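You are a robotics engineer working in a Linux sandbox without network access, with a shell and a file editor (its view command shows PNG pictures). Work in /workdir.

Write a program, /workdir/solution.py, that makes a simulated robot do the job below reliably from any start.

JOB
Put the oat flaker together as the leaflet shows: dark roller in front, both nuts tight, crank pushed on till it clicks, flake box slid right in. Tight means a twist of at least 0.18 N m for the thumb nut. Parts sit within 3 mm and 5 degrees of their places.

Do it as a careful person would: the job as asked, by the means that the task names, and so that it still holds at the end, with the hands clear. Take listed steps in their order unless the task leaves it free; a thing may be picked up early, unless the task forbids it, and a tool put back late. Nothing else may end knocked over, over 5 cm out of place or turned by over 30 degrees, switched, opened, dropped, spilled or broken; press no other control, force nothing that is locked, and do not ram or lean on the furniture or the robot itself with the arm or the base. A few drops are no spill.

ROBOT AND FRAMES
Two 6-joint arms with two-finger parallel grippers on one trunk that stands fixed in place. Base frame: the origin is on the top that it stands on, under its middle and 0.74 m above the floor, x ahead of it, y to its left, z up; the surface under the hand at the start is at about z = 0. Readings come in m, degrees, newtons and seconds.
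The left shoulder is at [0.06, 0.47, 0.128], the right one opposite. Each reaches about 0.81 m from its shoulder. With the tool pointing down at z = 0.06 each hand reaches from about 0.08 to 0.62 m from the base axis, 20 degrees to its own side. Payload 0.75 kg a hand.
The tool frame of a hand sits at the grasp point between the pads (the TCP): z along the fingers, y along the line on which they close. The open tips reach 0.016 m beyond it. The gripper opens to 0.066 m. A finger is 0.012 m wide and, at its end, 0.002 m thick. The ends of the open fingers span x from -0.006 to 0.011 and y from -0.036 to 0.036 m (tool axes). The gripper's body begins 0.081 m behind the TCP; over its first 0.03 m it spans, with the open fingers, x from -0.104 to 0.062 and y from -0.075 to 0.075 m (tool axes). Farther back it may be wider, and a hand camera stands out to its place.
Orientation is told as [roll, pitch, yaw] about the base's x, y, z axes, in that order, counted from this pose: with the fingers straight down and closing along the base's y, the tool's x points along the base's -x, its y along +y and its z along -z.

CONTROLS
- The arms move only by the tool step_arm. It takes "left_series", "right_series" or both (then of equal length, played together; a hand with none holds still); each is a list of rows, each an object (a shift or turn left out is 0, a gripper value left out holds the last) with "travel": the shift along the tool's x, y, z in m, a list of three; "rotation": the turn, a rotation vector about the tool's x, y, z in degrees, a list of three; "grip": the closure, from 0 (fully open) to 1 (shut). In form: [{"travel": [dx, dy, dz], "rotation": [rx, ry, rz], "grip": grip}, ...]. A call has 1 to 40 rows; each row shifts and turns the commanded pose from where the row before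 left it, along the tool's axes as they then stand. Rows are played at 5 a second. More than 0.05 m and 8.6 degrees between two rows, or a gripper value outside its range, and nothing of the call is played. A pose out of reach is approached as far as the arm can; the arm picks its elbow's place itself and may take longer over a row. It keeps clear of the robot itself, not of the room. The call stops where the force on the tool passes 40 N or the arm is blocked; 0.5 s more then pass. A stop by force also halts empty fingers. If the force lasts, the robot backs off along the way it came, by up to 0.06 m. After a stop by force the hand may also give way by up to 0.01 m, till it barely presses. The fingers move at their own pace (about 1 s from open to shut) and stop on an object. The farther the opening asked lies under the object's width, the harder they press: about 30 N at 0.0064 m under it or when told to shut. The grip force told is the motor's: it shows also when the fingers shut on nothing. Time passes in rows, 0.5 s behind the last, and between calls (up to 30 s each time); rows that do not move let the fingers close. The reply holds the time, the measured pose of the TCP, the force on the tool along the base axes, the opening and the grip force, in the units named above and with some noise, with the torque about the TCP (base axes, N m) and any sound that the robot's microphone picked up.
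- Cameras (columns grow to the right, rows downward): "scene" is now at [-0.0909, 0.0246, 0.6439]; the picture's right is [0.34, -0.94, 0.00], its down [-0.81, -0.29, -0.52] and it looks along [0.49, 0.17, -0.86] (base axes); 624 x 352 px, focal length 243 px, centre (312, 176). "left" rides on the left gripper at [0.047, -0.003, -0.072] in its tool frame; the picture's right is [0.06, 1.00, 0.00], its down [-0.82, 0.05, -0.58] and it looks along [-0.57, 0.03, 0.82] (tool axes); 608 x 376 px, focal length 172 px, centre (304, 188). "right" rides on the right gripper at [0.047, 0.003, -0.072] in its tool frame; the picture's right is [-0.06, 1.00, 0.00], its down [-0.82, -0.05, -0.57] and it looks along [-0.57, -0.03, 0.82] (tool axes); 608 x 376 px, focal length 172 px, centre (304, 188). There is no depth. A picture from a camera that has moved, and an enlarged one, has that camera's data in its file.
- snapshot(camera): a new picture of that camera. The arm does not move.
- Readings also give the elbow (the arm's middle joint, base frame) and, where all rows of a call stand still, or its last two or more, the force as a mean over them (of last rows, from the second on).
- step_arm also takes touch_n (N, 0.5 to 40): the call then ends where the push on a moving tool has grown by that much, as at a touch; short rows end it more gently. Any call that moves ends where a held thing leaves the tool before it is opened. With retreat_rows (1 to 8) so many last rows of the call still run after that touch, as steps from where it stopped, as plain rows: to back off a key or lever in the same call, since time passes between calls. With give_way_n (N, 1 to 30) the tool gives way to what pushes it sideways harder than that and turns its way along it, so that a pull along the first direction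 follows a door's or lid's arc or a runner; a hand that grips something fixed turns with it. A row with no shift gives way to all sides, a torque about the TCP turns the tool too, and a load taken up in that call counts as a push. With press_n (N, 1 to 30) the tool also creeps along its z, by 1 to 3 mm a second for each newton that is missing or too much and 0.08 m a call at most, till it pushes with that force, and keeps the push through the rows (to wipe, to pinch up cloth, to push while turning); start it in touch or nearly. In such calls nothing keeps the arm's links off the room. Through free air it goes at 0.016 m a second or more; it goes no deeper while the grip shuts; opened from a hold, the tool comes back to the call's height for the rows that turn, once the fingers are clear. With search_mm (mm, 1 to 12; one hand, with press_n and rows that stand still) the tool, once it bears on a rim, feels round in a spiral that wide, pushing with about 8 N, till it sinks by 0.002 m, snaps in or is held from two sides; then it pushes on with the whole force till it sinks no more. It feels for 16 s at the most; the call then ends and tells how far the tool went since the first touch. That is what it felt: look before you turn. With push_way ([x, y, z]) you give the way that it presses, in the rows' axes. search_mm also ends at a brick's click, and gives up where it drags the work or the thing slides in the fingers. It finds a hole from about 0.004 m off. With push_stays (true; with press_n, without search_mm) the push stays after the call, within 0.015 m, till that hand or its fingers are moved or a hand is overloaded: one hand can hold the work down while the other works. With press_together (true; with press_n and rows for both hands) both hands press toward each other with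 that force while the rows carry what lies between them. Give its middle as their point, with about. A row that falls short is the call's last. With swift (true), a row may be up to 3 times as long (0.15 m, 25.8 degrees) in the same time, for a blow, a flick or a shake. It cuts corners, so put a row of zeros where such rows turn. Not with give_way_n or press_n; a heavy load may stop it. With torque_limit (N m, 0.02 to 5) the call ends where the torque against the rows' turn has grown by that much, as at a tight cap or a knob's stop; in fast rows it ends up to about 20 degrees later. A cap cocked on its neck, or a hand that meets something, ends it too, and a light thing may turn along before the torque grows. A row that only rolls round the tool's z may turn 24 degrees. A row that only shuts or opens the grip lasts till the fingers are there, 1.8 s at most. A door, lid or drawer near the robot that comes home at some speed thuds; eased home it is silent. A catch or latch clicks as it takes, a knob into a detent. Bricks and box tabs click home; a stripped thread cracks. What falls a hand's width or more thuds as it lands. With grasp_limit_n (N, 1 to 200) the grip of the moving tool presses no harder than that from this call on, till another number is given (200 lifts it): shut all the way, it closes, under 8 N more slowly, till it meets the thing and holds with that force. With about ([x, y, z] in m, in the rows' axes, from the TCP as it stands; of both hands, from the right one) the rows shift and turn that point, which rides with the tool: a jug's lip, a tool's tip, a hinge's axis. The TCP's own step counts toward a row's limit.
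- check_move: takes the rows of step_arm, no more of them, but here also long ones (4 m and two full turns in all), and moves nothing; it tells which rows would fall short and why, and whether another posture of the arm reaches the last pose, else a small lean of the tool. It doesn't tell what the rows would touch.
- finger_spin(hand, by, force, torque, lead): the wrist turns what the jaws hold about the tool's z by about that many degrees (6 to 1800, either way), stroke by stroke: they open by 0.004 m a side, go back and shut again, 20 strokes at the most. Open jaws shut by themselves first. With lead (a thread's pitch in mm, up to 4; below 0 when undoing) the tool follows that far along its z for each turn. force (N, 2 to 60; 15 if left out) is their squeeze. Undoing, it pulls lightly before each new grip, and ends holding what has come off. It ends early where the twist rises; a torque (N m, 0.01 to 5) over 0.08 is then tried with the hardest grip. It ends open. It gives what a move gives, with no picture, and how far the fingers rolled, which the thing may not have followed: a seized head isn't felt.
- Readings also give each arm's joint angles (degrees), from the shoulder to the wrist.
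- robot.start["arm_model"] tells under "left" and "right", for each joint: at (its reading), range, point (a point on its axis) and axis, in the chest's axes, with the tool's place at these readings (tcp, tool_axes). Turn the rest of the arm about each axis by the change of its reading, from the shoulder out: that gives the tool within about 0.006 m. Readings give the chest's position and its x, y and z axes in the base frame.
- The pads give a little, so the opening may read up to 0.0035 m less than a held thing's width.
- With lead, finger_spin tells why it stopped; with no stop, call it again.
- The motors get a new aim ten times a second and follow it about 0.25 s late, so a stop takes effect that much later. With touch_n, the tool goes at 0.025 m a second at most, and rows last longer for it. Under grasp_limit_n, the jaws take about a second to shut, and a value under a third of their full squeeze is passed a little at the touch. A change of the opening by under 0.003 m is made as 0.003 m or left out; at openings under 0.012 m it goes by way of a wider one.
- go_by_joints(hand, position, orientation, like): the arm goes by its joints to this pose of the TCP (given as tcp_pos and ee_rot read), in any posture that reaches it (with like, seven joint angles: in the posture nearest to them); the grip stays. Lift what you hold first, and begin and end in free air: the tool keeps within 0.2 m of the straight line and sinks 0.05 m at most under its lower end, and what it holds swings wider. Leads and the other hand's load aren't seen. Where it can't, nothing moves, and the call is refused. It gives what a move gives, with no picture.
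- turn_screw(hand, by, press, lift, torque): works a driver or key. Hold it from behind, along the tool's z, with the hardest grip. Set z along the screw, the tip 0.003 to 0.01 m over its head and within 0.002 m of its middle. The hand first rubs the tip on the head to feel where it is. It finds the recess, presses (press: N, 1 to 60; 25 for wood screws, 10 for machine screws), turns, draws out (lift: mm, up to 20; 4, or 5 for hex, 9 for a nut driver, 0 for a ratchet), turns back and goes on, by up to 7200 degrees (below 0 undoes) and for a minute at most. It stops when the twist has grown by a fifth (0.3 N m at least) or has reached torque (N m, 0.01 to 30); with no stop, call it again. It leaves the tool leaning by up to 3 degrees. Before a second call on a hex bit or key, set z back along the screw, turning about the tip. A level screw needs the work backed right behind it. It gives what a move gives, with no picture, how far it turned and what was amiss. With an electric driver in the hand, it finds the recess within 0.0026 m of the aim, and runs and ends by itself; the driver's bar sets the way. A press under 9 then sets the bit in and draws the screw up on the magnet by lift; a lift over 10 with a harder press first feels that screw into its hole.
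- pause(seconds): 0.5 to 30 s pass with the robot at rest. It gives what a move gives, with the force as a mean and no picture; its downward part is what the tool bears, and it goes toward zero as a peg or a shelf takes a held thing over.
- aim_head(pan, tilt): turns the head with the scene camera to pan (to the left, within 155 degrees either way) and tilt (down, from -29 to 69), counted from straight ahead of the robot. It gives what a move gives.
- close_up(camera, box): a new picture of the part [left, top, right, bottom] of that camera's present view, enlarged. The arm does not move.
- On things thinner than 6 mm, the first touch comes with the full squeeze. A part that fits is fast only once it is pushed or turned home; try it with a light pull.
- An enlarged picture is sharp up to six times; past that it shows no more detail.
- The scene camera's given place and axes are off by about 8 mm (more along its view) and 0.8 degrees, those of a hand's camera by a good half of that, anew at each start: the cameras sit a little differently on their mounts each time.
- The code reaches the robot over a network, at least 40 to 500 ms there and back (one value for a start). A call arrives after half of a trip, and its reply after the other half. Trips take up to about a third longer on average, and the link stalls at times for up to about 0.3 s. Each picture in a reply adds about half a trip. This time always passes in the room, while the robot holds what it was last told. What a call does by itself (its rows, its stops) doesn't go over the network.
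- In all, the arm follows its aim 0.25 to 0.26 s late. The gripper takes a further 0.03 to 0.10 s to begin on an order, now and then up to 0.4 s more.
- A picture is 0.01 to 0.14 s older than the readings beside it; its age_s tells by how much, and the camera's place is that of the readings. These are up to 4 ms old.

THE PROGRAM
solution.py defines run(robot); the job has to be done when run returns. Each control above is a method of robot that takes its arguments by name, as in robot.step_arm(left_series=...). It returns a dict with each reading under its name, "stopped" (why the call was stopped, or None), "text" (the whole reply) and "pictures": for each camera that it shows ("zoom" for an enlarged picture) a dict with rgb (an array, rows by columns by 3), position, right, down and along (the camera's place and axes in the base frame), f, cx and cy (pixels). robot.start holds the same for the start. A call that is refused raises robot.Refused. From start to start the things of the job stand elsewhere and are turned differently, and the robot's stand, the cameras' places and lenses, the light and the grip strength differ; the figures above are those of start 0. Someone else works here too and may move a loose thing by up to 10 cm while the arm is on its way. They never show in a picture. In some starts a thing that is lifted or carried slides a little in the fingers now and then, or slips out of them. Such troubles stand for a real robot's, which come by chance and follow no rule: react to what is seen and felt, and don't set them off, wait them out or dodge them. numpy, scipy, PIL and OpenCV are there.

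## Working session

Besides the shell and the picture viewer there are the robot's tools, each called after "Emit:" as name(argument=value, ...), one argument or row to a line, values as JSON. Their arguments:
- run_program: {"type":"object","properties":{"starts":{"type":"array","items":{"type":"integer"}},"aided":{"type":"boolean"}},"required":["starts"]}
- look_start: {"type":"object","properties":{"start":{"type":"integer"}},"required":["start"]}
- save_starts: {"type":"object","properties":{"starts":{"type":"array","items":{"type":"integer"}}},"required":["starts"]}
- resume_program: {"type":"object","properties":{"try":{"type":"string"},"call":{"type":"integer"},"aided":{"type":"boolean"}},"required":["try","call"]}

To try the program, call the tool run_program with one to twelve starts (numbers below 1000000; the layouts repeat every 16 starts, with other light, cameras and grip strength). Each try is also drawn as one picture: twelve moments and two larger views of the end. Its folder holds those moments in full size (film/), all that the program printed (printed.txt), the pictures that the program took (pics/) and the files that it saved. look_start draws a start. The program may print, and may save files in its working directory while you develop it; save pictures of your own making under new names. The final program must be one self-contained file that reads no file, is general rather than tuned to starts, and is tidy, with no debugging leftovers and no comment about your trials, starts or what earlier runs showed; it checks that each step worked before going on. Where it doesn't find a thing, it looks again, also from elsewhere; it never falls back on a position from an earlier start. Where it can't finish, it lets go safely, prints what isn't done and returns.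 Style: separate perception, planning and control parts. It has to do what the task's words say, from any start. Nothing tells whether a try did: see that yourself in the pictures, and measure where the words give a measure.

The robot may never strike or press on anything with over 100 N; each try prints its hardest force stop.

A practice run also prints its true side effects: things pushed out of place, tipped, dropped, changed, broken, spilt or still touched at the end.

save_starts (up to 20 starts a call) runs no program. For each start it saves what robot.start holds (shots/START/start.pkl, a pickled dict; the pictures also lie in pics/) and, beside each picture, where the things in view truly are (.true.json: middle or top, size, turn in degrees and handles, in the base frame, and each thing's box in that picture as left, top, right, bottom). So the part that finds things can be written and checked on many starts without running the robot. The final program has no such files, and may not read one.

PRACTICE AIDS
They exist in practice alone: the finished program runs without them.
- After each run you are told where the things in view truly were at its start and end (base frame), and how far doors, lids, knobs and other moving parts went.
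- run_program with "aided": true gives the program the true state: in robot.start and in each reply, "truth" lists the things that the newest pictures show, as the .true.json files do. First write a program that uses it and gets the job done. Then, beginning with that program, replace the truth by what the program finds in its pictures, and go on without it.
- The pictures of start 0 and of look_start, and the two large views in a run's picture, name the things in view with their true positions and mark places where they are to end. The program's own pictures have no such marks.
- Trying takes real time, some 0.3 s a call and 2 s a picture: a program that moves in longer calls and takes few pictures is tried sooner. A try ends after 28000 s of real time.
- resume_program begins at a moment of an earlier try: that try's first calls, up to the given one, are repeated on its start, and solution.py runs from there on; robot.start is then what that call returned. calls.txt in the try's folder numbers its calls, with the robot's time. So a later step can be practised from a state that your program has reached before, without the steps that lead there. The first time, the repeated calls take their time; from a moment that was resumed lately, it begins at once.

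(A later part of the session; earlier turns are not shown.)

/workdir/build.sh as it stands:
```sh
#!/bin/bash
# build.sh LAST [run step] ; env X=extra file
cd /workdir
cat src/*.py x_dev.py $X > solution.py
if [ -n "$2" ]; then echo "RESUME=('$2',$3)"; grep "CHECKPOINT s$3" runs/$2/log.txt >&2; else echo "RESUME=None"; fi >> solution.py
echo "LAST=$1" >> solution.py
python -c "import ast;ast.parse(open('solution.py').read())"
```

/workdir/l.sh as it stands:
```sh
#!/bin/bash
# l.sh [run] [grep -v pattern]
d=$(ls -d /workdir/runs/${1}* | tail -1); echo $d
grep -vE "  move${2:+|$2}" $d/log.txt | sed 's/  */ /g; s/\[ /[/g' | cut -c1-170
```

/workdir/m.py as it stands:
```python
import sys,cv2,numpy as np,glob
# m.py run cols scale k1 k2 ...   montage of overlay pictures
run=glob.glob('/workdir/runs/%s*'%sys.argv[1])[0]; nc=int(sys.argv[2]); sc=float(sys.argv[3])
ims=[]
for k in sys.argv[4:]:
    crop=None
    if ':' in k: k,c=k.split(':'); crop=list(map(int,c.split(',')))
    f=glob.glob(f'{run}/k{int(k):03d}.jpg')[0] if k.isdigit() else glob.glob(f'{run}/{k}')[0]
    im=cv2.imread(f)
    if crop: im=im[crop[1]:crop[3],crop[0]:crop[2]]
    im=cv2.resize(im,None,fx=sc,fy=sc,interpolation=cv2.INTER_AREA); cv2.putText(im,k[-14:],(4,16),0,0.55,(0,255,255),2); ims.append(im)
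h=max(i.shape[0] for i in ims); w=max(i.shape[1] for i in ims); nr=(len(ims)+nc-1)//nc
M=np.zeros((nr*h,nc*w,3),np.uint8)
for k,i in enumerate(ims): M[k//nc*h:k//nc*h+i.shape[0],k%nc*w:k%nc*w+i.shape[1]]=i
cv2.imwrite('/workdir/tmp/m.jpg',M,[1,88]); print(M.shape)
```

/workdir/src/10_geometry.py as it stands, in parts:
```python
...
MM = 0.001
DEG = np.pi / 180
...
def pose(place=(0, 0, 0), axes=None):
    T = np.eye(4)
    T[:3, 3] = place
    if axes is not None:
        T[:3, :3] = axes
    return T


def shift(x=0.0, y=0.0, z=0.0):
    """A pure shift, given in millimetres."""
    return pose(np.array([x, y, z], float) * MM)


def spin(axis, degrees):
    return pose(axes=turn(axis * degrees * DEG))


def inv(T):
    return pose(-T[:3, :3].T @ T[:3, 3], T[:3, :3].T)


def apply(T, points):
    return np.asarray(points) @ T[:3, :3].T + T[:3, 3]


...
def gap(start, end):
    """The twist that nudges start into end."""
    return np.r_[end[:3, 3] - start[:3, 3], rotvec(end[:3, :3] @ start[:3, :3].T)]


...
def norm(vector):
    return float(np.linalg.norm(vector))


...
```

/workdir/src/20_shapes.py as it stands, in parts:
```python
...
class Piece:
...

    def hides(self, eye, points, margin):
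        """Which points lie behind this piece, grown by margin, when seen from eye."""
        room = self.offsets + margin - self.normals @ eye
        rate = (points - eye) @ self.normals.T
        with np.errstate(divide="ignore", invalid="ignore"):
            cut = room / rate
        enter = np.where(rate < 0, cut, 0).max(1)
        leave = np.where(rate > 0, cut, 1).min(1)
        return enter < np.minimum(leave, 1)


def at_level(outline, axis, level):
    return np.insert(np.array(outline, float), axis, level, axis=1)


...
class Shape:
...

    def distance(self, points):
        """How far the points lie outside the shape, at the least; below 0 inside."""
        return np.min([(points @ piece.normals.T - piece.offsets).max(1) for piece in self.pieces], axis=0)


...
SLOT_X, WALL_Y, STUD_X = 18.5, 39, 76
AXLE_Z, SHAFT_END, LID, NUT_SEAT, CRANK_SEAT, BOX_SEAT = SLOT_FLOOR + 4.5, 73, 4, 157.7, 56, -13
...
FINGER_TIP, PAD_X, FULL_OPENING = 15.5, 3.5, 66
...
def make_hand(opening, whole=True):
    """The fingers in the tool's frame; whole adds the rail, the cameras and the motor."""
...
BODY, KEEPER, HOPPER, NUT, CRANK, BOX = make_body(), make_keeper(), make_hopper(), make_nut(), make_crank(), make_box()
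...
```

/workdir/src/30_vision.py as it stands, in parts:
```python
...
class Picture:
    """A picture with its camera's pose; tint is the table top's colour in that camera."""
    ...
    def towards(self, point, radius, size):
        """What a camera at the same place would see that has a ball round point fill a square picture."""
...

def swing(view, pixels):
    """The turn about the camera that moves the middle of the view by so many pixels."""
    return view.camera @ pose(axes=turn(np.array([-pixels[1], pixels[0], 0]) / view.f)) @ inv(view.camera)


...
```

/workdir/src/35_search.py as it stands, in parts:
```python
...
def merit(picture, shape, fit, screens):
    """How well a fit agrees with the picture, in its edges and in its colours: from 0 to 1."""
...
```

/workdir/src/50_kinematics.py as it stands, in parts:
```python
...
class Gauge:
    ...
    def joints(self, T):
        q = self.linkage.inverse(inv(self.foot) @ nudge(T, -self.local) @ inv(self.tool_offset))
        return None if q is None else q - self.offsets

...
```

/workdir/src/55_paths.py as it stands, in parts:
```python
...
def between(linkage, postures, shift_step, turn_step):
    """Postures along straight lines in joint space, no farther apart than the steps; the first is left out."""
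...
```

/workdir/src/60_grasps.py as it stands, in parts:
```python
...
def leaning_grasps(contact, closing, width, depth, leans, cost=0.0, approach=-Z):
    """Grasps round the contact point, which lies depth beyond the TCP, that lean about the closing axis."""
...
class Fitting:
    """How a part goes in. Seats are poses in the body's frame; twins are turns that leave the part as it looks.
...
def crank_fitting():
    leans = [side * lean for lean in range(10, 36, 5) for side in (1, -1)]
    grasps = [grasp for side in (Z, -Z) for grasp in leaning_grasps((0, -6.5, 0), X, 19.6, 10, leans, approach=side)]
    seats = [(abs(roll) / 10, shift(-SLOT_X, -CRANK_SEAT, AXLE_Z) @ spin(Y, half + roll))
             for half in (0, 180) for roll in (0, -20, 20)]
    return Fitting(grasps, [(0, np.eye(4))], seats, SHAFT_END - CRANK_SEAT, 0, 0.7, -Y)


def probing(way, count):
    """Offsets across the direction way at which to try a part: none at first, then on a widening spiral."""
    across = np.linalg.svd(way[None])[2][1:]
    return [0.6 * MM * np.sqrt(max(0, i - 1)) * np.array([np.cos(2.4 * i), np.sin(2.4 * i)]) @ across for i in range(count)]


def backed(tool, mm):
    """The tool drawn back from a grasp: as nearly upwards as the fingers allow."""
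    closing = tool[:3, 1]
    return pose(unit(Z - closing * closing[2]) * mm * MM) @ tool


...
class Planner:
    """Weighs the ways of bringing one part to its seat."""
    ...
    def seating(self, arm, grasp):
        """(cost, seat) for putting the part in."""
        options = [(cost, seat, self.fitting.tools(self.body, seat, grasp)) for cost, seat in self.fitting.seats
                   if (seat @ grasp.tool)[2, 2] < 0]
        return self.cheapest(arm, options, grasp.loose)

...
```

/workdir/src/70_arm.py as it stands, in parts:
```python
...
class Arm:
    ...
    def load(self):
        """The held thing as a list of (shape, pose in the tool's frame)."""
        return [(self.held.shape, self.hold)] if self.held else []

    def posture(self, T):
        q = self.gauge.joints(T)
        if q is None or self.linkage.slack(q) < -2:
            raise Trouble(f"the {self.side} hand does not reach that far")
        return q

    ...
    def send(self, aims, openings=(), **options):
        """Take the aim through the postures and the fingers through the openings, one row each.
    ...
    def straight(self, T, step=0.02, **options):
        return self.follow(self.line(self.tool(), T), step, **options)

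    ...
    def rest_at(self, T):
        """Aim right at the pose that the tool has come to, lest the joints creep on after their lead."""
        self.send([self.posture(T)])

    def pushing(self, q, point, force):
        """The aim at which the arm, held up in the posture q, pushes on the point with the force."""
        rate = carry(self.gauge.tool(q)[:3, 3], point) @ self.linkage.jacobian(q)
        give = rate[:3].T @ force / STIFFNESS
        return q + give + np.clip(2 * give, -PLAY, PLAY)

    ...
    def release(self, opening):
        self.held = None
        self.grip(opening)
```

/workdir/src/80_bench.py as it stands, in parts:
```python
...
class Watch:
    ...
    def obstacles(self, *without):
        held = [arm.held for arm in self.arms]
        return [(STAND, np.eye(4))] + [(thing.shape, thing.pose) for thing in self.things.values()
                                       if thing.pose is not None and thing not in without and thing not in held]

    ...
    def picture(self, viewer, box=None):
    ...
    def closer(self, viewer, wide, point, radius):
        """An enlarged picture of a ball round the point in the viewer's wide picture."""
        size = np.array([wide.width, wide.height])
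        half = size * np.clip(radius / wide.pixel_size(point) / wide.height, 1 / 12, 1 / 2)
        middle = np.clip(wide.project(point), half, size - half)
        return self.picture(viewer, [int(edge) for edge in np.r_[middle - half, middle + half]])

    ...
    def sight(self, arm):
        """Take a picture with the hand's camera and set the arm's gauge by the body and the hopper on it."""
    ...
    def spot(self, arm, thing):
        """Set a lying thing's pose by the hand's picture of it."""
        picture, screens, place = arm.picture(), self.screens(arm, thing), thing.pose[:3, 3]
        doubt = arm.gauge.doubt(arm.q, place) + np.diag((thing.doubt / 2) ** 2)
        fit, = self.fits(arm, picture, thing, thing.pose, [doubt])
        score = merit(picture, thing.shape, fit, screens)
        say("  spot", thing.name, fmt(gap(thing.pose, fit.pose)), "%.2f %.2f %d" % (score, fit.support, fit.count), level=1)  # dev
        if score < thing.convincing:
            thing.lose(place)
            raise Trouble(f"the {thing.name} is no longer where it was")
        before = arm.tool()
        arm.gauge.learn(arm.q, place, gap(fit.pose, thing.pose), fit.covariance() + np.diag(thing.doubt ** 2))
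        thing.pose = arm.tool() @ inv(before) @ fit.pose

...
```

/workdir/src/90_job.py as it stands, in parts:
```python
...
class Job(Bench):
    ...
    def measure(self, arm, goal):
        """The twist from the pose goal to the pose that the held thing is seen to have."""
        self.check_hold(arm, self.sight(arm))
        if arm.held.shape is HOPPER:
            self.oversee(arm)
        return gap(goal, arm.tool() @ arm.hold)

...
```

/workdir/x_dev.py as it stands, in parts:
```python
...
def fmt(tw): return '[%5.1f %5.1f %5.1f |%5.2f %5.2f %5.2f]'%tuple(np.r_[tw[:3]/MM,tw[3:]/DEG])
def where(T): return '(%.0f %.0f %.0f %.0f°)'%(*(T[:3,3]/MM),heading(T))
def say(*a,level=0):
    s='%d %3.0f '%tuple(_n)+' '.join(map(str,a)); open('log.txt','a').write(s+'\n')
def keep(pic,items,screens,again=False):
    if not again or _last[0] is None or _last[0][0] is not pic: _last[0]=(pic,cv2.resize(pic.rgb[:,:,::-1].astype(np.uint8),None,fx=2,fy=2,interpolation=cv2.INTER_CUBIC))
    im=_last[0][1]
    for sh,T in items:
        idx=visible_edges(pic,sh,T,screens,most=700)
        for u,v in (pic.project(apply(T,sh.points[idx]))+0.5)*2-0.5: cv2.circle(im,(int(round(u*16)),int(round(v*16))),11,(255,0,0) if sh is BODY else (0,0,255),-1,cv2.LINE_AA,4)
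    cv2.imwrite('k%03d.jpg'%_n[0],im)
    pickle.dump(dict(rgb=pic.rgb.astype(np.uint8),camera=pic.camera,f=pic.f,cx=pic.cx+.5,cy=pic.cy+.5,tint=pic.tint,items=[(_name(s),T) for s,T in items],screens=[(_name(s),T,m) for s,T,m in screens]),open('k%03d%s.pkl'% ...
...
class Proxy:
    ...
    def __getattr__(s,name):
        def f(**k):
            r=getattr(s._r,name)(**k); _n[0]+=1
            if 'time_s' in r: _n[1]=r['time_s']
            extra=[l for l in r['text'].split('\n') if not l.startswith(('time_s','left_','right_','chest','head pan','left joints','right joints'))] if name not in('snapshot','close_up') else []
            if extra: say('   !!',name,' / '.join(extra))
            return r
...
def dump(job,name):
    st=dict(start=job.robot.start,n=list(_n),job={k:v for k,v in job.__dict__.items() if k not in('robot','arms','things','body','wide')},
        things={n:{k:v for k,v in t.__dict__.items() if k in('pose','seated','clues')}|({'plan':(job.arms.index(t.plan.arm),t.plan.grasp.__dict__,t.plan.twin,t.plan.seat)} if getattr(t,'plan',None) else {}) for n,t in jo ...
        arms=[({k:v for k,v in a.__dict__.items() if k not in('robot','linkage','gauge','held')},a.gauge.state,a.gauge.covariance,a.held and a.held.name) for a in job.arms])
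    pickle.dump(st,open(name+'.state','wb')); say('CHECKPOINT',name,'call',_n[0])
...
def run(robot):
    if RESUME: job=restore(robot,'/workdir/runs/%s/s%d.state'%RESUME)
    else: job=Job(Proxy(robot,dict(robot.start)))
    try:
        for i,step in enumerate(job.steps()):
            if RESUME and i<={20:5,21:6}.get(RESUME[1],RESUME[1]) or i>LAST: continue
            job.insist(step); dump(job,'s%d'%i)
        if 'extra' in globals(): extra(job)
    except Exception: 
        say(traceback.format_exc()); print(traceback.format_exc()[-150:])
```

View /workdir/tmp/m.jpg

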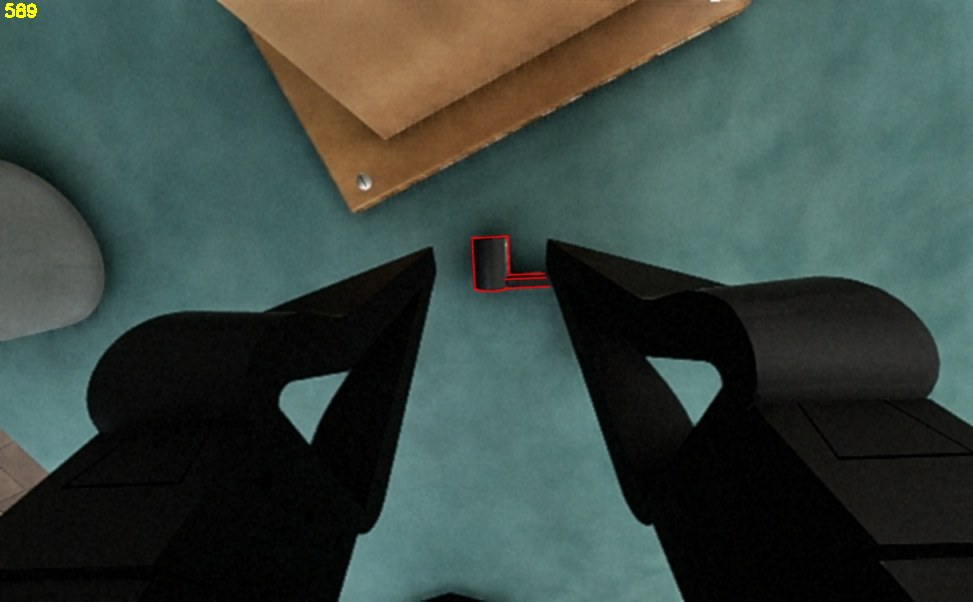

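```bash
cd /workdir; python - <<'E'
p='src/20_shapes.py'; s=open(p).read()
old=s[s.index("    def hides(self, eye, points, margin):\n        \"\"\"Which"):s.index("def at_level")]
new='''    def meets(self, eye, rays, margin):
        """At what multiple of each ray from eye this piece, grown by margin, begins; infinite where the ray misses."""
        room = self.offsets + margin - self.normals @ eye
        rate = rays @ self.normals.T
        with np.errstate(divide="ignore", invalid="ignore"):
            cut = room / rate
        enter = np.where(rate < 0, cut, 0).max(1)
        return np.where(enter < np.where(rate > 0, cut, np.inf).min(1), enter, np.inf)


'''
s=s.replace(old,new)
old=s[s.index("    def hides(self, eye, points, margin):"):s.index("    def distance(self")]
new='''    def meets(self, eye, rays, margin):
        """Per piece, at what multiple of each ray from eye it begins."""
        return np.array([piece.meets(eye, rays, margin) for piece in self.pieces])

    def hides(self, eye, points, margin):
        return self.meets(eye, points - eye, margin).min(0) < 1

'''
s=s.replace(old,new); open(p,'w').write(s)
p='src/30_vision.py'; s=open(p).read()
s=s.replace('''def swing(view''','''def colour_match(picture, shape, T, screens):
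    """How far the shape's colours show where they should and not round it (up to 1), and the share of it in view."""
    view = picture.towards(apply(T, shape.middle), 1.2 * shape.radius, 80)
    eye, rays = view.camera[:3, 3], view.rays(np.indices((80, 80))[::-1].reshape(2, -1).T)

    def depths(solid, place, margin):
        return solid.meets(apply(inv(place), eye), rays @ place[:3, :3], margin).reshape(-1, 80, 80)

    own = depths(shape, T, 0)
    whole, front = np.isfinite(own.min(0)), np.array([piece.stuff for piece in shape.pieces])[own.argmin(0)]
    clear, alike = view.valid.copy(), {stuff: np.zeros_like(whole) for stuff in shape.stuffs}
    for other, place, margin in screens:
        for piece, depth in zip(other.pieces, depths(other, place, max(margin, 0))):
            clear &= ~whole | (depth > own.min(0) - 2 * MM)
            if piece.stuff in alike:
                alike[piece.stuff] |= np.isfinite(depth)
    total, shares = 0, 0
    for stuff in set(shape.stuffs) - {"steel"}:
        inner, mask = whole & clear & (front == stuff), view.mask(stuff)
        ring = (cv2.dilate(inner.astype(np.uint8), np.ones((7, 7), np.uint8)) > 0) & ~whole & clear & ~alike[stuff]
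        if inner.sum() > 12:
            total += np.sqrt(inner.sum()) * (mask[inner].mean() - mask[ring].sum() / max(ring.sum(), 20))
            shares += np.sqrt(inner.sum())
    return total / max(shares, 1), (whole & clear).sum() / max(whole.sum(), 1)


def swing(view''')
open(p,'w').write(s)
p='src/80_bench.py'; s=open(p).read()
s=s.replace("score = merit(picture, thing.shape, fit, screens)\n        say(\"  spot\"","score = fit.support * colour_match(picture, thing.shape, fit.pose, screens)[0]\n        say(\"  spot\"")
open(p,'w').write(s)
E
cat > kp.py <<'E'
from dev import *
def loadk(path):
    d=pickle.load(open(path,'rb')); pic=Picture(d,d['camera'],d['tint'])
    sh=lambda n: globals()[n] if isinstance(n,str) else None
    items=[(sh(n),T) for n,T in d['items']]
    scr=[(sh(n) or make_hand(n,np.linalg.norm(T[:3,3]-d['camera'][:3,3])>0.1),T,m) for n,T,m in d['screens']]
    return pic,items,scr
if __name__=='__main__':
  import time
  for f in sys.argv[1:]:
    pic,items,scr=loadk(f); sh,T=items[0]; t0=time.time()
    n=[k for k,v in globals().items() if v is sh][0]
    print(f[-10:],n,'%.2f %.2f'%colour_match(pic,sh,T,scr),'%.2fs'%(time.time()-t0),'off: %.2f %.2f'%colour_match(pic,sh,shift(40,30,0)@T,scr))
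E
python kp.py runs/031_start4/k*b.pkl; python kp.py $(ls runs/011_start4/k*b.pkl | awk 'NR%4==0')
```

```text
/k589b.pkl CRANK 0.80 0.43 0.26s off: 0.00 0.80
/k595b.pkl CRANK 0.72 0.43 0.07s off: 0.00 0.83
/k601b.pkl CRANK 0.78 0.43 0.07s off: 0.00 0.82
/k607b.pkl CRANK 0.74 0.43 0.06s off: 0.00 0.83
/k613b.pkl CRANK 0.77 0.43 0.06s off: 0.00 0.83
/k045b.pkl DARK_ROLLER 0.74 1.00 0.32s off: 0.16 0.67
/k053b.pkl DARK_ROLLER 0.75 1.00 0.08s off: 0.14 0.66
/k061b.pkl DARK_ROLLER 0.33 0.67 0.08s off: 0.15 0.36
/k081b.pkl PALE_ROLLER 0.85 1.00 0.07s off: -0.20 0.19
/k089b.pkl PALE_ROLLER 0.87 1.00 0.07s off: -0.06 0.18
/k105b.pkl KEEPER 0.87 0.97 0.08s off: -0.20 0.16
/k113b.pkl KEEPER 0.87 0.97 0.08s off: 0.00 0.00
/k121b.pkl KEEPER 0.83 0.97 0.08s off: 0.00 0.00
/k130b.pkl KEEPER 0.78 1.00 0.08s off: 0.00 0.45
/k149b.pkl KEEPER 0.81 0.99 0.07s off: 0.16 1.00
/k157b.pkl KEEPER 0.89 0.99 0.08s off: 0.22 1.00
/k165b.pkl KEEPER 0.88 0.98 0.07s off: 0.20 0.98
/k188b.pkl HOPPER 0.76 0.59 0.08s off: 0.33 0.90
/k196b.pkl HOPPER 0.75 0.60 0.08s off: 0.34 0.90
/k204b.pkl HOPPER 0.78 0.59 0.08s off: 0.34 0.90
```

```bash
cd /workdir; X=x_c1.py ./build.sh 7 029_start4 7
```

```text
585 912 CHECKPOINT s7 call 585
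```

Emit:
resume_program(
  try="029_start4",
  call=585,
)

```text
start 4: the program ran to its end; ended at 939 s after 25 calls; force stops 0; side effects: of crank is still touched; picture: runs/032_start4/film.png
truly, at the start (base frame, m): dark drive roller middle [0.196, 0.213, 0.026], turned 149.0 degrees; pale roller middle [0.266, 0.181, 0.026], turned 149.0 degrees; bearing keeper middle [0.436, 0.141, 0.024], turned 146.0 degrees; bearing keeper middle [0.441, 0.252, 0.024], turned -124.0 degrees; hopper middle [0.483, -0.176, 0.028], turned 34.0 degrees; flake box middle [0.245, 0.432, 0.022], turned 158.0 degrees; thumb nut middle [0.221, -0.276, 0.007], turned -100.0 degrees; thumb nut middle [0.327, -0.26, 0.007], turned 83.0 degrees; crank middle [0.272, -0.161, 0.01], turned -22.0 degrees; roller rest middle [0.232, 0.201, 0.006], turned -121.0 degrees
truly, at the end (base frame, m): dark drive roller middle [0.302, -0.006, 0.098], turned -179.0 degrees; pale roller middle [0.339, -0.001, 0.098], turned -180.0 degrees; bearing keeper middle [0.321, 0.04, 0.128], turned 90.0 degrees; bearing keeper middle [0.32, -0.04, 0.128], turned 90.0 degrees; hopper middle [0.32, 0.0, 0.18], turned -90.0 degrees; flake box middle [0.245, 0.432, 0.022], turned 158.0 degrees; thumb nut middle [0.244, 0.0, 0.164], turned -114.0 degrees; thumb nut middle [0.396, 0.0, 0.164], turned -31.0 degrees; crank middle [0.332, -0.106, 0.1], turned -4.0 degrees; roller rest middle [0.232, 0.201, 0.006], turned -121.0 degrees
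```

```bash
cd /workdir; ./l.sh 032 | head -70
```

```text
/workdir/runs/032_start4
587 912 PLAN crank right 5.2 direct
589 919 spot crank [1.6 0.7 0.7 |-0.07 -0.01 -0.26] 0.75 0.99 166
591 921 spot crank [0.1 -0.1 -0.6 |-0.05 0.05 0.25] 0.75 0.97 185
593 924 spot crank [-0.7 -0.1 -0.6 |-0.04 -0.02 0.63] 0.52 0.92 173
593 924 at grasp [-1.4 0.2 -0.2 |-0.04 0.17 0.58]
595 927 spot crank [-1.2 -1.4 -0.3 | 0.04 -0.08 1.03] 0.49 0.90 169
595 927 at grasp [-0.4 -1.5 -0.4 | 0.01 -0.08 1.32]
596 928 closed 19.0 of 19.6
598 930 hold crank [-1.0 -0.0 1.5 | 0.12 -0.02 -0.27] 0.93 [0.5 0.0 0.5 | 0.16 -1.65 -0.77] 0.97 90 w 19.0
598 930 grasp [0. 0.94 0.34] [0. 0.34 -0.94] (-18 -56 98 0°)
600 932 sight body [-0.5 -0.8 -0.6 | 0.09 0.06 0.15] 1.00 397 
600 932 sight hopper [0.0 0.0 0.0 | 0.00 0.00 0.00] 0.00 0 BAD
600 932 hold crank [-0.5 -0.1 0.7 | 0.09 0.02 -0.16] 0.96 [-0.7 -0.2 1.0 | 0.08 -0.12 -0.49] 0.95 91 w 19.0
601 932 sight body [0.0 -0.1 -0.3 | 0.05 0.02 0.01] 0.98 423 
601 932 sight hopper [0.0 0.0 0.0 | 0.00 0.00 0.00] 0.00 0 BAD
601 932 roller [-1.0 -0.9 -0.4 | 0.32 -0.00 1.10] [0.29 -0.93 -0.78] 0.8333333333333334 150
602 932 roller z [0.7 -1.1 -0.2 | 0.09 0.01 -0.98] [-0.38 -1.08 -0.28] 0.6824324324324325 148
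602 932 CHECKPOINT s40 call 602
604 935 sight body [-0.0 0.2 -0.4 | 0.06 0.05 0.02] 0.90 394 
604 935 sight hopper [0.0 0.1 -0.3 |-0.01 -0.02 0.02] 0.99 161 
604 935 hold crank [-0.6 -0.1 0.8 | 0.11 0.45 -0.17] 0.95 [-0.8 -0.2 1.1 | 0.21 0.58 -0.47] 0.96 91 w 19.0
604 935 hover [0.3 -0.2 -0.2 | 0.51 -0.14 0.25]
605 935 sight body [-0.0 0.1 -0.1 | 0.02 0.03 0.01] 0.92 370 
605 935 sight hopper [0.0 0.1 -0.1 |-0.01 -0.02 0.01] 1.00 162 
605 935 roller [1.2 -1.5 -0.1 | 0.05 -0.00 -0.56] [0.56 -1.53 -0.16] 0.8636363636363636 132
606 935 roller z [0.3 -1.1 -0.3 | 0.12 0.00 -0.62] [-0.4 -1.12 -0.42] 0.6564885496183206 131
606 935 CHECKPOINT s41 call 606
607 938 peck [1.3 5.3 -1.6 |-1.13 -0.14 -0.01] [-2.8 -6.1 -0.8 -0.12 0.12 0.02] [0.44 1.41 -0.79 0.7 -0.43 0.09]
608 938 sight body [0.4 -1.1 -0.3 | 0.04 -0.01 -0.04] 1.00 253 
608 938 sight hopper [0.0 -0.0 -0.0 |-0.00 -0.03 0.05] 0.99 175 
608 938 hold crank [-0.3 -0.3 -1.1 | 0.12 -1.84 -0.07] 0.95 [0.1 -0.4 -1.1 | 0.27 -4.69 -0.94] 0.95 82 w 18.9
608 938 seen [0.5 5.5 -0.5 |-3.28 -0.21 -0.09] [-2.8 -6.1 -0.8 -0.12 0.12 0.02] [0.2 1.27 -0.66 0.74 -0.26 -0.08]
609 938 sight body [-0.0 0.8 -0.2 | 0.01 0.06 0.03] 0.94 268 
609 938 sight hopper [-0.0 -0.1 -0.0 | 0.01 0.01 -0.02] 0.88 175 
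609 938 roller [0.3 2.1 -0.0 | 0.01 0.00 -0.03] [0.27 2.14 -0.06] 0.9310344827586207 87
610 938 roller z [0.2 2.2 -0.7 | 0.32 0.00 0.40] [0.65 2.25 -1.02] 0.7727272727272727 88
610 938 CHECKPOINT s42 call 610
```

```bash
cd /workdir; python m.py 032 2 0.55 595 600 606 610
```

```text
(828, 1338, 3)
```

View /workdir/tmp/m.jpg

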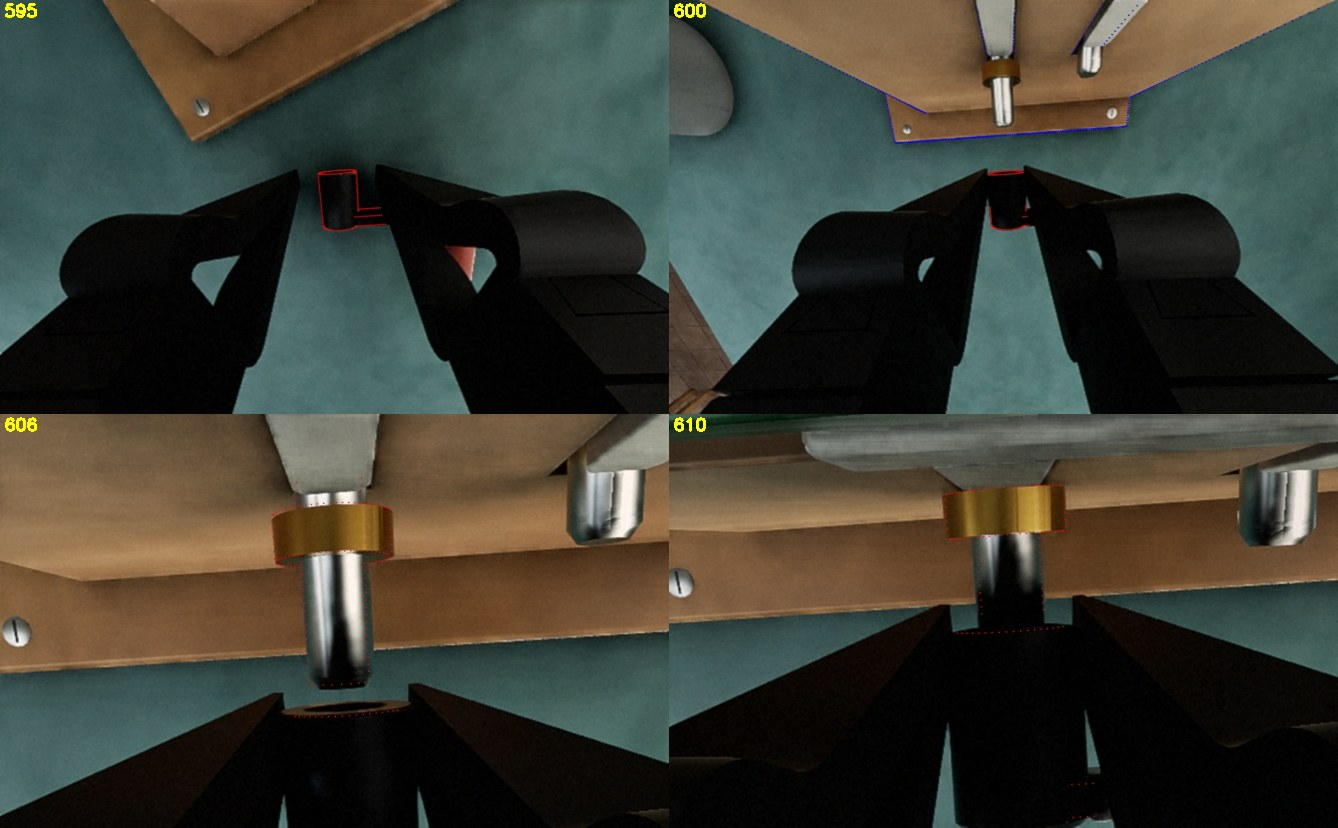

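```bash
cd /workdir; cat > x_c2.py <<'E'
def extra(job):
    thing=job.things['crank']; fitting=crank_fitting(); roller=job.things['dark roller']
    plan=thing.plan; arm=plan.arm; body=job.body.pose
    off=lambda mm: fitting.off(body,plan.seat,fitting.entry+mm)
    tool=lambda mm: off(mm)@inv(arm.hold)
    def rep(tag): say(tag,fmt(gap(off(0),arm.tool()@arm.hold)),arm.wrench,(arm.aim-arm.q)/DEG)
    for F in (3,6,9,12,15,18,21,24):
        depth=gap(off(0),arm.tool()@arm.hold)[1]/MM
        q0=arm.posture(off(-depth-1)@inv(arm.taken))
        aim=arm.pushing(q0,off(-depth)[:3,3],F*body[:3,1])
        arm.send(between(arm.linkage,[arm.aim,aim],0.004,DEG)+[aim]*2); rep('push %d'%F); job.measure(arm,off(0)); rep('seen')
        if F in (12,24):
            z=job.closer(arm,arm.picture(),off(-8)[:3,3],0.03); keep(z,[(CRANK,arm.tool()@arm.hold)],[])
    say(arm.text)
E
sed -i 's/if RESUME and i<={20:5,21:6}.get(RESUME\[1\],RESUME\[1\])/if RESUME and i<={20:5,21:6,40:7,41:7,42:7,43:7}.get(RESUME[1],RESUME[1])/' x_dev.py
X=x_c2.py ./build.sh 7 032_start4 42
```

```text
610 938 CHECKPOINT s42 call 610
```

Emit:
resume_program(
  try="032_start4",
  call=610,
)

```text
start 4: the program ran to its end; ended at 956 s after 21 calls; force stops 2, the hardest at 42 N; side effects: of crank is still touched; picture: runs/033_start4/film.png
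truly, at the start (base frame, m): dark drive roller middle [0.196, 0.213, 0.026], turned 149.0 degrees; pale roller middle [0.266, 0.181, 0.026], turned 149.0 degrees; bearing keeper middle [0.436, 0.141, 0.024], turned 146.0 degrees; bearing keeper middle [0.441, 0.252, 0.024], turned -124.0 degrees; hopper middle [0.483, -0.176, 0.028], turned 34.0 degrees; flake box middle [0.245, 0.432, 0.022], turned 158.0 degrees; thumb nut middle [0.221, -0.276, 0.007], turned -100.0 degrees; thumb nut middle [0.327, -0.26, 0.007], turned 83.0 degrees; crank middle [0.272, -0.161, 0.01], turned -22.0 degrees; roller rest middle [0.232, 0.201, 0.006], turned -121.0 degrees
truly, at the end (base frame, m): dark drive roller middle [0.301, -0.007, 0.098], turned -178.0 degrees; pale roller middle [0.339, -0.001, 0.098], turned -180.0 degrees; bearing keeper middle [0.321, 0.04, 0.128], turned 90.0 degrees; bearing keeper middle [0.32, -0.039, 0.128], turned 88.0 degrees; hopper middle [0.32, 0.0, 0.18], turned -90.0 degrees; flake box middle [0.245, 0.432, 0.022], turned 158.0 degrees; thumb nut middle [0.244, 0.0, 0.164], turned -114.0 degrees; thumb nut middle [0.396, 0.0, 0.164], turned -31.0 degrees; crank middle [0.33, -0.095, 0.09], turned 0.0 degrees; roller rest middle [0.232, 0.201, 0.006], turned -121.0 degrees
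```

```bash
cd /workdir; ./l.sh 033 'sight' | head -70
```

```text
/workdir/runs/033_start4
612 941 push 3 [-0.3 8.8 -0.3 |-2.27 0.19 0.49] [1.4 -2.8 -5.6 -0.19 0.07 0.03] [0.32 -0.68 0.37 0.93 -1.08 -0.05]
613 941 hold crank [-0.3 -0.3 -1.1 | 0.02 -1.95 0.18] 0.96 [-0.2 -0.3 -0.7 |-0.00 -4.82 0.04] 0.96 73 w 18.4
613 941 seen [-0.0 9.3 -0.1 |-2.38 0.08 0.17] [1.4 -2.8 -5.6 -0.19 0.07 0.03] [0.27 -0.7 0.48 1.11 -1.08 -0.24]
614 943 push 6 [-0.3 9.1 -0.5 |-2.36 0.20 0.13] [1.3 -9.2 -4.5 -0.14 0.12 0.01] [0.91 -0.38 -0.35 1.29 -1.17 0.14]
615 943 hold crank [-0.4 -0.3 -1.1 | 0.09 -1.79 0.08] 0.96 [-0.3 -0.4 -0.8 | 0.17 -4.56 -0.17] 0.97 73 w 18.4
615 943 seen [-0.1 9.4 -0.3 |-2.20 0.07 0.16] [1.3 -9.2 -4.5 -0.14 0.12 0.01] [0.83 -0.38 -0.27 1.51 -1.1 -0.1 ]
616 944 push 9 [-0.5 9.2 -0.6 |-2.31 0.07 0.08] [0.2 -15.5 -6.7 -0.2 -0.03 0.02] [1.16 -0.41 -0.54 2.07 -1.33 -0.28]
617 944 hold crank [-0.4 -0.3 -1.1 | 0.06 -1.90 0.15] 0.95 [-0.4 -0.4 -0.6 |-0.05 -5.13 -0.05] 0.94 73 w 18.4
617 944 seen [-0.2 9.7 -0.3 |-2.36 -0.00 0.01] [0.2 -15.5 -6.7 -0.2 -0.03 0.02] [1.13 -0.45 -0.42 2.14 -1.32 -0.33]
618 946 push 12 [-0.6 10.5 0.0 |-2.10 0.16 -0.06] [0.7 -15.8 -8.4 -0.31 0.03 0.02] [1.57 -0.45 -0.68 2.23 -1.44 -0.18]
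619 946 hold crank [-0.7 -0.4 -1.4 | 0.07 -0.45 0.16] 0.89 [-1.2 -0.5 -0.1 |-0.05 -5.44 -0.22] 0.96 74 w 18.4
619 946 seen [-0.3 10.6 0.7 |-0.59 0.09 -0.13] [0.7 -15.8 -8.4 -0.31 0.03 0.02] [1.59 -0.41 -0.71 2.27 -1.34 -0.21]
622 948 push 15 [-1.5 17.6 3.5 | 0.72 -0.07 -0.26] [4.5 -11.2 -13. -0.14 -0.06 -0.06] [1.64 -0.4 -0.76 1.94 -0.6 -0.17]
623 948 hold crank [3.7 1.0 -6.0 |-0.43 -2.84 0.16] 0.82 [4.9 1.3 -8.2 | 0.01 -1.94 0.10] 0.90 78 w 18.4
623 948 seen [0.2 19.8 9.2 |-1.68 -0.65 -0.43] [4.5 -11.2 -13. -0.14 -0.06 -0.06] [1.61 -0.36 -0.77 2.09 -0.51 -0.25]
624 951 push 18 [-0.1 22.9 10.0 | 0.11 -0.60 -0.05] [-1.3 -34.9 9.7 -0.44 0.01 -0.12] [2.12 0.34 -0.27 3.76 -2.63 -1.3 ]
625 951 hold crank [-2.3 0.0 0.2 | 0.06 0.94 -0.04] 0.83 [4.6 0.8 -6.1 | 0.18 -2.32 -0.17] 0.87 83 w 18.4
625 951 seen [0.6 21.1 9.1 | 1.07 -0.70 0.05] [-1.3 -34.9 9.7 -0.44 0.01 -0.12] [2.16 0.32 -0.28 3.82 -2.5 -1.22]
626 952 !! step_arm stops so far: 1, the hardest at 42 N / stopped in row 4 (right hand): the force on the tool passed its limit at 42 N (the readings are from after the 
626 952 STOP stopped in row 4 (right hand): the force on the tool passed its limit at 42 N (the readings are from after the stop); the commanded pose is now the measured 
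626 952 push 21 [-0.1 21.0 9.2 | 1.04 -0.46 -0.03] [-1.4 -1.5 -2.4 0.09 -0.04 -0.02] [0. 0. 0. 0. 0. 0.]
627 952 hold crank [-0.3 -0.1 0.5 | 0.09 0.51 -0.00] 0.93 [-0.9 -0.2 1.3 | 0.78 -0.51 -0.18] 0.99 83 w 18.4
627 952 seen [0.5 21.0 8.8 | 1.58 -0.55 -0.01] [-1.4 -1.5 -2.4 0.09 -0.04 -0.02] [0.01 0.01 -0.02 0.11 0.14 -0.03]
628 955 !! step_arm stops so far: 2, the hardest at 42 N / stopped in row 11 (right hand): the force on the tool passed its limit at 40 N (the readings are from after the
628 955 STOP stopped in row 11 (right hand): the force on the tool passed its limit at 40 N (the readings are from after the stop); the commanded pose is now the measured
628 955 push 24 [-0.2 21.0 8.7 | 1.44 -0.29 -0.04] [-0.5 0. -3.1 0.08 -0.05 -0.04] [0. 0. 0. 0. 0. 0.]
629 955 hold crank [-0.3 -0.1 0.5 | 0.12 0.55 -0.06] 0.93 [-0.8 -0.2 1.2 | 0.94 -0.12 -0.43] 0.96 83 w 18.4
629 955 seen [0.4 21.0 8.9 | 1.50 -0.43 -0.03] [-0.5 0. -3.1 0.08 -0.05 -0.04] [0.01 0.03 0.01 0.12 0.07 -0.08]
631 955 time_s: 955.4
left_tcp_pos: [0.2594, 0.4207, 0.2908]
left_ee_rot: [-0.6, -1.6, -69.4]
left_contact_force: [0.1, 0.7, -0.9]
left_wrist_torque: [-0.03, 0.0, 0.0]
left_width: 0.0238
left_finger_force: 0.1
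left_joint angles: [12.3, -27.9, 0.0, 104.5, 1.7, 103.0, -56.8]
left_elbow: [-0.0259, 0.4891, 0.421]
right_tcp_pos: [0.3005, -0.062, 0.1105]
right_ee_rot: [-0.4, 21.8, -92.3]
right_contact_force: [-0.5, 0.0, -3.1]
right_wrist_torque: [0.08, -0.05, -0.04]
right_width: 0.0184
right_finger_force: 32.5
right_joint angles: [54.4, 14.1, 0.0, 97.1, 15.6, 51.5, 138.7]
right_elbow: [0.1359, -0.3639, 0.405]
right joints allow a turn about the tool's z of: [30.0, -310.0]
chest position: [-0.0003, 0.0001, 0.128]
chest axes: [[1.0, 0.0001, 0.0], [-0.0001, 1.0, 0.0], [0.0, 0.0, 1.0]]
head pan, tilt: [0.0, 58.0]
stops so far: 2, the hardest at 42 N
stopped in row 11 (right hand): the force on the tool passed its limit at 40 N (the readings are from after the stop); the commanded pose is now the measured one
```

```bash
cd /workdir; python m.py 033 2 0.5 621 631 623 'film/*11*'; ls runs/033_start4/film
```

```text
(752, 1216, 3)
00_910s.png
01_910s.png
02_910s.png
03_939s.png
04_939s.png
05_939s.png
06_939s.png
07_939s.png
08_939s.png
09_956s.png
10_956s.png
11_956s.png
```

View /workdir/tmp/m.jpg

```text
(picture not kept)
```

```bash
cd /workdir; tail -24 runs/033_start4/calls.txt | cut -c1-220; grep -ril "click" runs/03[23]*/ --include=*.txt; grep -n "sound\|heard" -r runs/0*/log.txt | head -5
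```

```text
608 938.2 s snapshot
609 938.5 s snapshot
610 938.8 s close_up
611 939.2 s snapshot
612 940.9 s step_arm
613 941.0 s snapshot
614 942.6 s step_arm
615 942.7 s snapshot
616 944.4 s step_arm
617 944.5 s snapshot
618 946.2 s step_arm
619 946.3 s snapshot
620 946.7 s snapshot
621 946.9 s close_up
622 948.3 s step_arm
623 948.4 s snapshot
624 950.6 s step_arm
625 950.7 s snapshot
626 952.2 s step_arm
627 952.3 s snapshot
628 955.4 s step_arm
629 955.5 s snapshot
630 955.9 s snapshot
631 956.1 s close_up
```

```bash
cd /workdir; python - <<'E'
s=open('x_dev.py').read()
s=s.replace("""'left joints','right joints'))] if name not in('snapshot','close_up') else []""","""'left joints','right joints'))] if name not in('snapshot','close_up') else [l for l in r['text'].split('\\n') if any(w in l for w in('sound','heard','click','thud','micro'))]""")
open('x_dev.py','w').write(s)
p='src/60_grasps.py'; s=open(p).read()
s=s.replace('''def probing(way''','''def crank_pushing():
    """Shut fingertips on the back of the crank's hub."""
    grasps = leaning_grasps((0, -28, 0), X, 0, FINGER_TIP, range(-40, 41, 10), approach=Y)
    seats = [(abs(roll) / 10, shift(-SLOT_X, -CRANK_SEAT, AXLE_Z) @ spin(Y, roll)) for roll in (0, -20, 20)]
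    return Fitting(grasps, [(0, np.eye(4))], seats, SHAFT_END - CRANK_SEAT, 0, 0.7, -Y)


def probing(way''')
open(p,'w').write(s)
E
cat > x_c3.py <<'E'
def extra(job):
    thing=job.things['crank']; fitting=crank_fitting(); roller=job.things['dark roller']
    plan=thing.plan; arm=plan.arm; body=job.body.pose
    off=lambda mm: fitting.off(body,plan.seat,fitting.entry+mm)
    def rep(tag): say(tag,fmt(gap(off(0),arm.tool()@arm.hold)),arm.wrench,(arm.aim-arm.q)/DEG)
    for F in (3,6):
        depth=gap(off(0),arm.tool()@arm.hold)[1]/MM
        q0=arm.posture(off(-depth-1)@inv(arm.taken))
        aim=arm.pushing(q0,off(-depth)[:3,3],F*body[:3,1])
        arm.send(between(arm.linkage,[arm.aim,aim],0.004,DEG)+[aim]*2); rep('push %d'%F); job.measure(arm,off(0)); rep('seen')
    arm.rest_at(arm.tool()); arm.release(plan.grasp.wide); thing.pose=off(-9); thing.seated=True
    arm.straight(backed(arm.tool(),45))
    pic=job.sight(arm); keep(pic,[(CRANK,thing.pose)],[],again=True)
    f=crank_pushing(); P=Planner(job.arms,thing,f,body,job.obstacles(thing))
    for g in f.grasps:
        c,seat=P.seating(arm,g); T=f.seats[0][1]@g.tool; q=arm.gauge.joints(body@T)
        say(T[:3,0],T[:3,2],c,None if q is None else q/DEG)
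    w=job.picture(None); z=job.closer(None,w,thing.pose[:3,3],0.08); keep(z,[(CRANK,thing.pose)],[])
    dump(job,'s43')
E
X=x_c3.py ./build.sh 7 032_start4 42
```

```text
610 938 CHECKPOINT s42 call 610
```

Emit:
resume_program(
  try="032_start4",
  call=610,
)

```text
start 4: the program ran to its end; ended at 947 s after 11 calls; force stops 0; side effects: none; picture: runs/034_start4/film.png
truly, at the start (base frame, m): dark drive roller middle [0.196, 0.213, 0.026], turned 149.0 degrees; pale roller middle [0.266, 0.181, 0.026], turned 149.0 degrees; bearing keeper middle [0.436, 0.141, 0.024], turned 146.0 degrees; bearing keeper middle [0.441, 0.252, 0.024], turned -124.0 degrees; hopper middle [0.483, -0.176, 0.028], turned 34.0 degrees; flake box middle [0.245, 0.432, 0.022], turned 158.0 degrees; thumb nut middle [0.221, -0.276, 0.007], turned -100.0 degrees; thumb nut middle [0.327, -0.26, 0.007], turned 83.0 degrees; crank middle [0.272, -0.161, 0.01], turned -22.0 degrees; roller rest middle [0.232, 0.201, 0.006], turned -121.0 degrees
truly, at the end (base frame, m): dark drive roller middle [0.301, -0.006, 0.098], turned 180.0 degrees; pale roller middle [0.339, -0.001, 0.098], turned -180.0 degrees; bearing keeper middle [0.321, 0.04, 0.128], turned 90.0 degrees; bearing keeper middle [0.32, -0.039, 0.128], turned 89.0 degrees; hopper middle [0.32, 0.0, 0.18], turned -90.0 degrees; flake box middle [0.245, 0.432, 0.022], turned 158.0 degrees; thumb nut middle [0.244, 0.0, 0.164], turned -114.0 degrees; thumb nut middle [0.396, 0.0, 0.164], turned -31.0 degrees; crank middle [0.276, -0.075, 0.017], turned -46.0 degrees; roller rest middle [0.232, 0.201, 0.006], turned -121.0 degrees
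```

```bash
cd /workdir; ./l.sh 034 'sight' | head -70; ls runs/034*/k*.jpg
```

```text
/workdir/runs/034_start4
612 941 push 3 [-0.2 9.0 -0.0 |-2.27 0.19 0.49] [1. -3.6 -6.9 -0.18 0.08 0.05] [0.32 -0.69 0.46 0.94 -1.15 -0.07]
613 941 hold crank [-0.3 -0.3 -1.1 | 0.06 -1.85 0.10] 0.93 [-0.1 -0.4 -0.8 |-0.01 -5.03 -0.29] 0.92 73 w 18.4
613 941 seen [-0.1 9.3 -0.1 |-2.31 0.08 0.27] [1. -3.6 -6.9 -0.18 0.08 0.05] [0.26 -0.68 0.44 1.12 -1.06 -0.22]
614 943 push 6 [-0.1 9.4 -0.2 |-2.27 0.21 0.21] [0.1 -10.5 -5.3 -0.1 0.16 0.08] [0.9 -0.43 -0.22 1.32 -1.24 0.1 ]
615 943 hold crank [-0.3 -0.3 -1.2 | 0.08 -1.85 0.07] 0.90 [-0.1 -0.4 -0.9 | 0.05 -4.80 -0.37] 0.93 73 w 18.4
615 943 seen [-0.1 9.5 -0.3 |-2.27 0.04 0.16] [0.1 -10.5 -5.3 -0.1 0.16 0.08] [0.81 -0.38 -0.3 1.53 -1.05 -0.12]
619 946 [0. 0.64 0.77] [0. 0.77 -0.64] 2.04403265036869 [42.67 6.07 121.93 69.25 36.59 81.45]
619 946 [0. 0.5 0.87] [0. 0.87 -0.5 ] 1.5247588393299318 [39.79 8.05 126.94 90.84 41.65 58.6 ]
619 946 [0. 0.34 0.94] [0. 0.94 -0.34] 1.0334153573665688 [37.51 12.05 130.52 106.07 51.3 41.64]
619 946 [0. 0.17 0.98] [0. 0.98 -0.17] 0.65168832572254 [36.06 17.88 132.43 115.66 63.41 29.96]
619 946 [0. 0. 1.] [0. 1. 0.] inf [35.57 25.02 132.52 121.62 76.42 21.91]
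619 946 [0. -0.17 0.98] [0. 0.98 0.17] inf [36.11 32.78 130.78 125.56 89.31 16.41]
619 946 [0. -0.34 0.94] [0. 0.94 0.34] inf [37.62 40.5 127.36 128.71 101.46 12.92]
619 946 [0. -0.5 0.87] [0. 0.87 0.5 ] inf [39.93 47.69 122.47 132.02 112.52 11.23]
619 946 [0. -0.64 0.77] [0. 0.77 0.64] inf [42.84 54.13 116.39 136.21 122.3 11.26]
619 946 [0. 0.64 -0.77] [0. 0.77 0.64] inf [42.74 53.61 117.13 136.84 122.89 -168.46]
619 946 [0. 0.5 -0.87] [0. 0.87 0.5 ] inf [39.88 47.11 123.13 132.69 112.99 -168.53]
619 946 [0. 0.34 -0.94] [0. 0.94 0.34] inf [37.61 39.84 127.91 129.43 101.79 -166.85]
619 946 [0. 0.17 -0.98] [0. 0.98 0.17] inf [36.18 32.08 131.22 126.34 89.49 -163.4 ]
619 946 [0. 0. -1.] [0. 1. 0.] inf [35.72 24.31 132.82 122.45 76.43 -157.95]
619 946 [0. -0.17 -0.98] [0. 0.98 -0.17] 0.6322100486053467 [36.29 17.23 132.58 116.54 63.25 -149.99]
619 946 [0. -0.34 -0.94] [0. 0.94 -0.34] 1.0334153573665592 [37.82 11.51 130.52 106.97 50.97 -138.42]
619 946 [0. -0.5 -0.87] [0. 0.87 -0.5 ] 1.5247588393299318 [40.16 7.66 126.81 91.68 41.14 -121.49]
619 946 [0. -0.64 -0.77] [0. 0.77 -0.64] 1.7163012104193298 [43.08 5.84 121.68 69.8 35.94 -98.45]
621 946 CHECKPOINT s43 call 621
runs/034_start4/k613.jpg
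runs/034_start4/k615.jpg
runs/034_start4/k619.jpg
runs/034_start4/k621.jpg
```

```bash
cd /workdir; python m.py 034 2 0.5 619 621; cat runs/034_start4/calls.txt | tail -12; ls runs/034_start4/pics | tail; cat runs/034_start4/printed.txt
```

```text
(376, 1248, 3)
610 938.8 s close_up
611 939.2 s snapshot
612 940.9 s step_arm
613 941.0 s snapshot
614 942.7 s step_arm
615 942.8 s snapshot
616 943.8 s step_arm
617 944.8 s step_arm
618 946.2 s step_arm
619 946.3 s snapshot
620 946.8 s snapshot
621 946.9 s close_up
677_right.json
677_right.png
679_right.json
679_right.png
683_right.json
683_right.png
684_scene.json
684_scene.png
685_zoom.json
685_zoom.png
```

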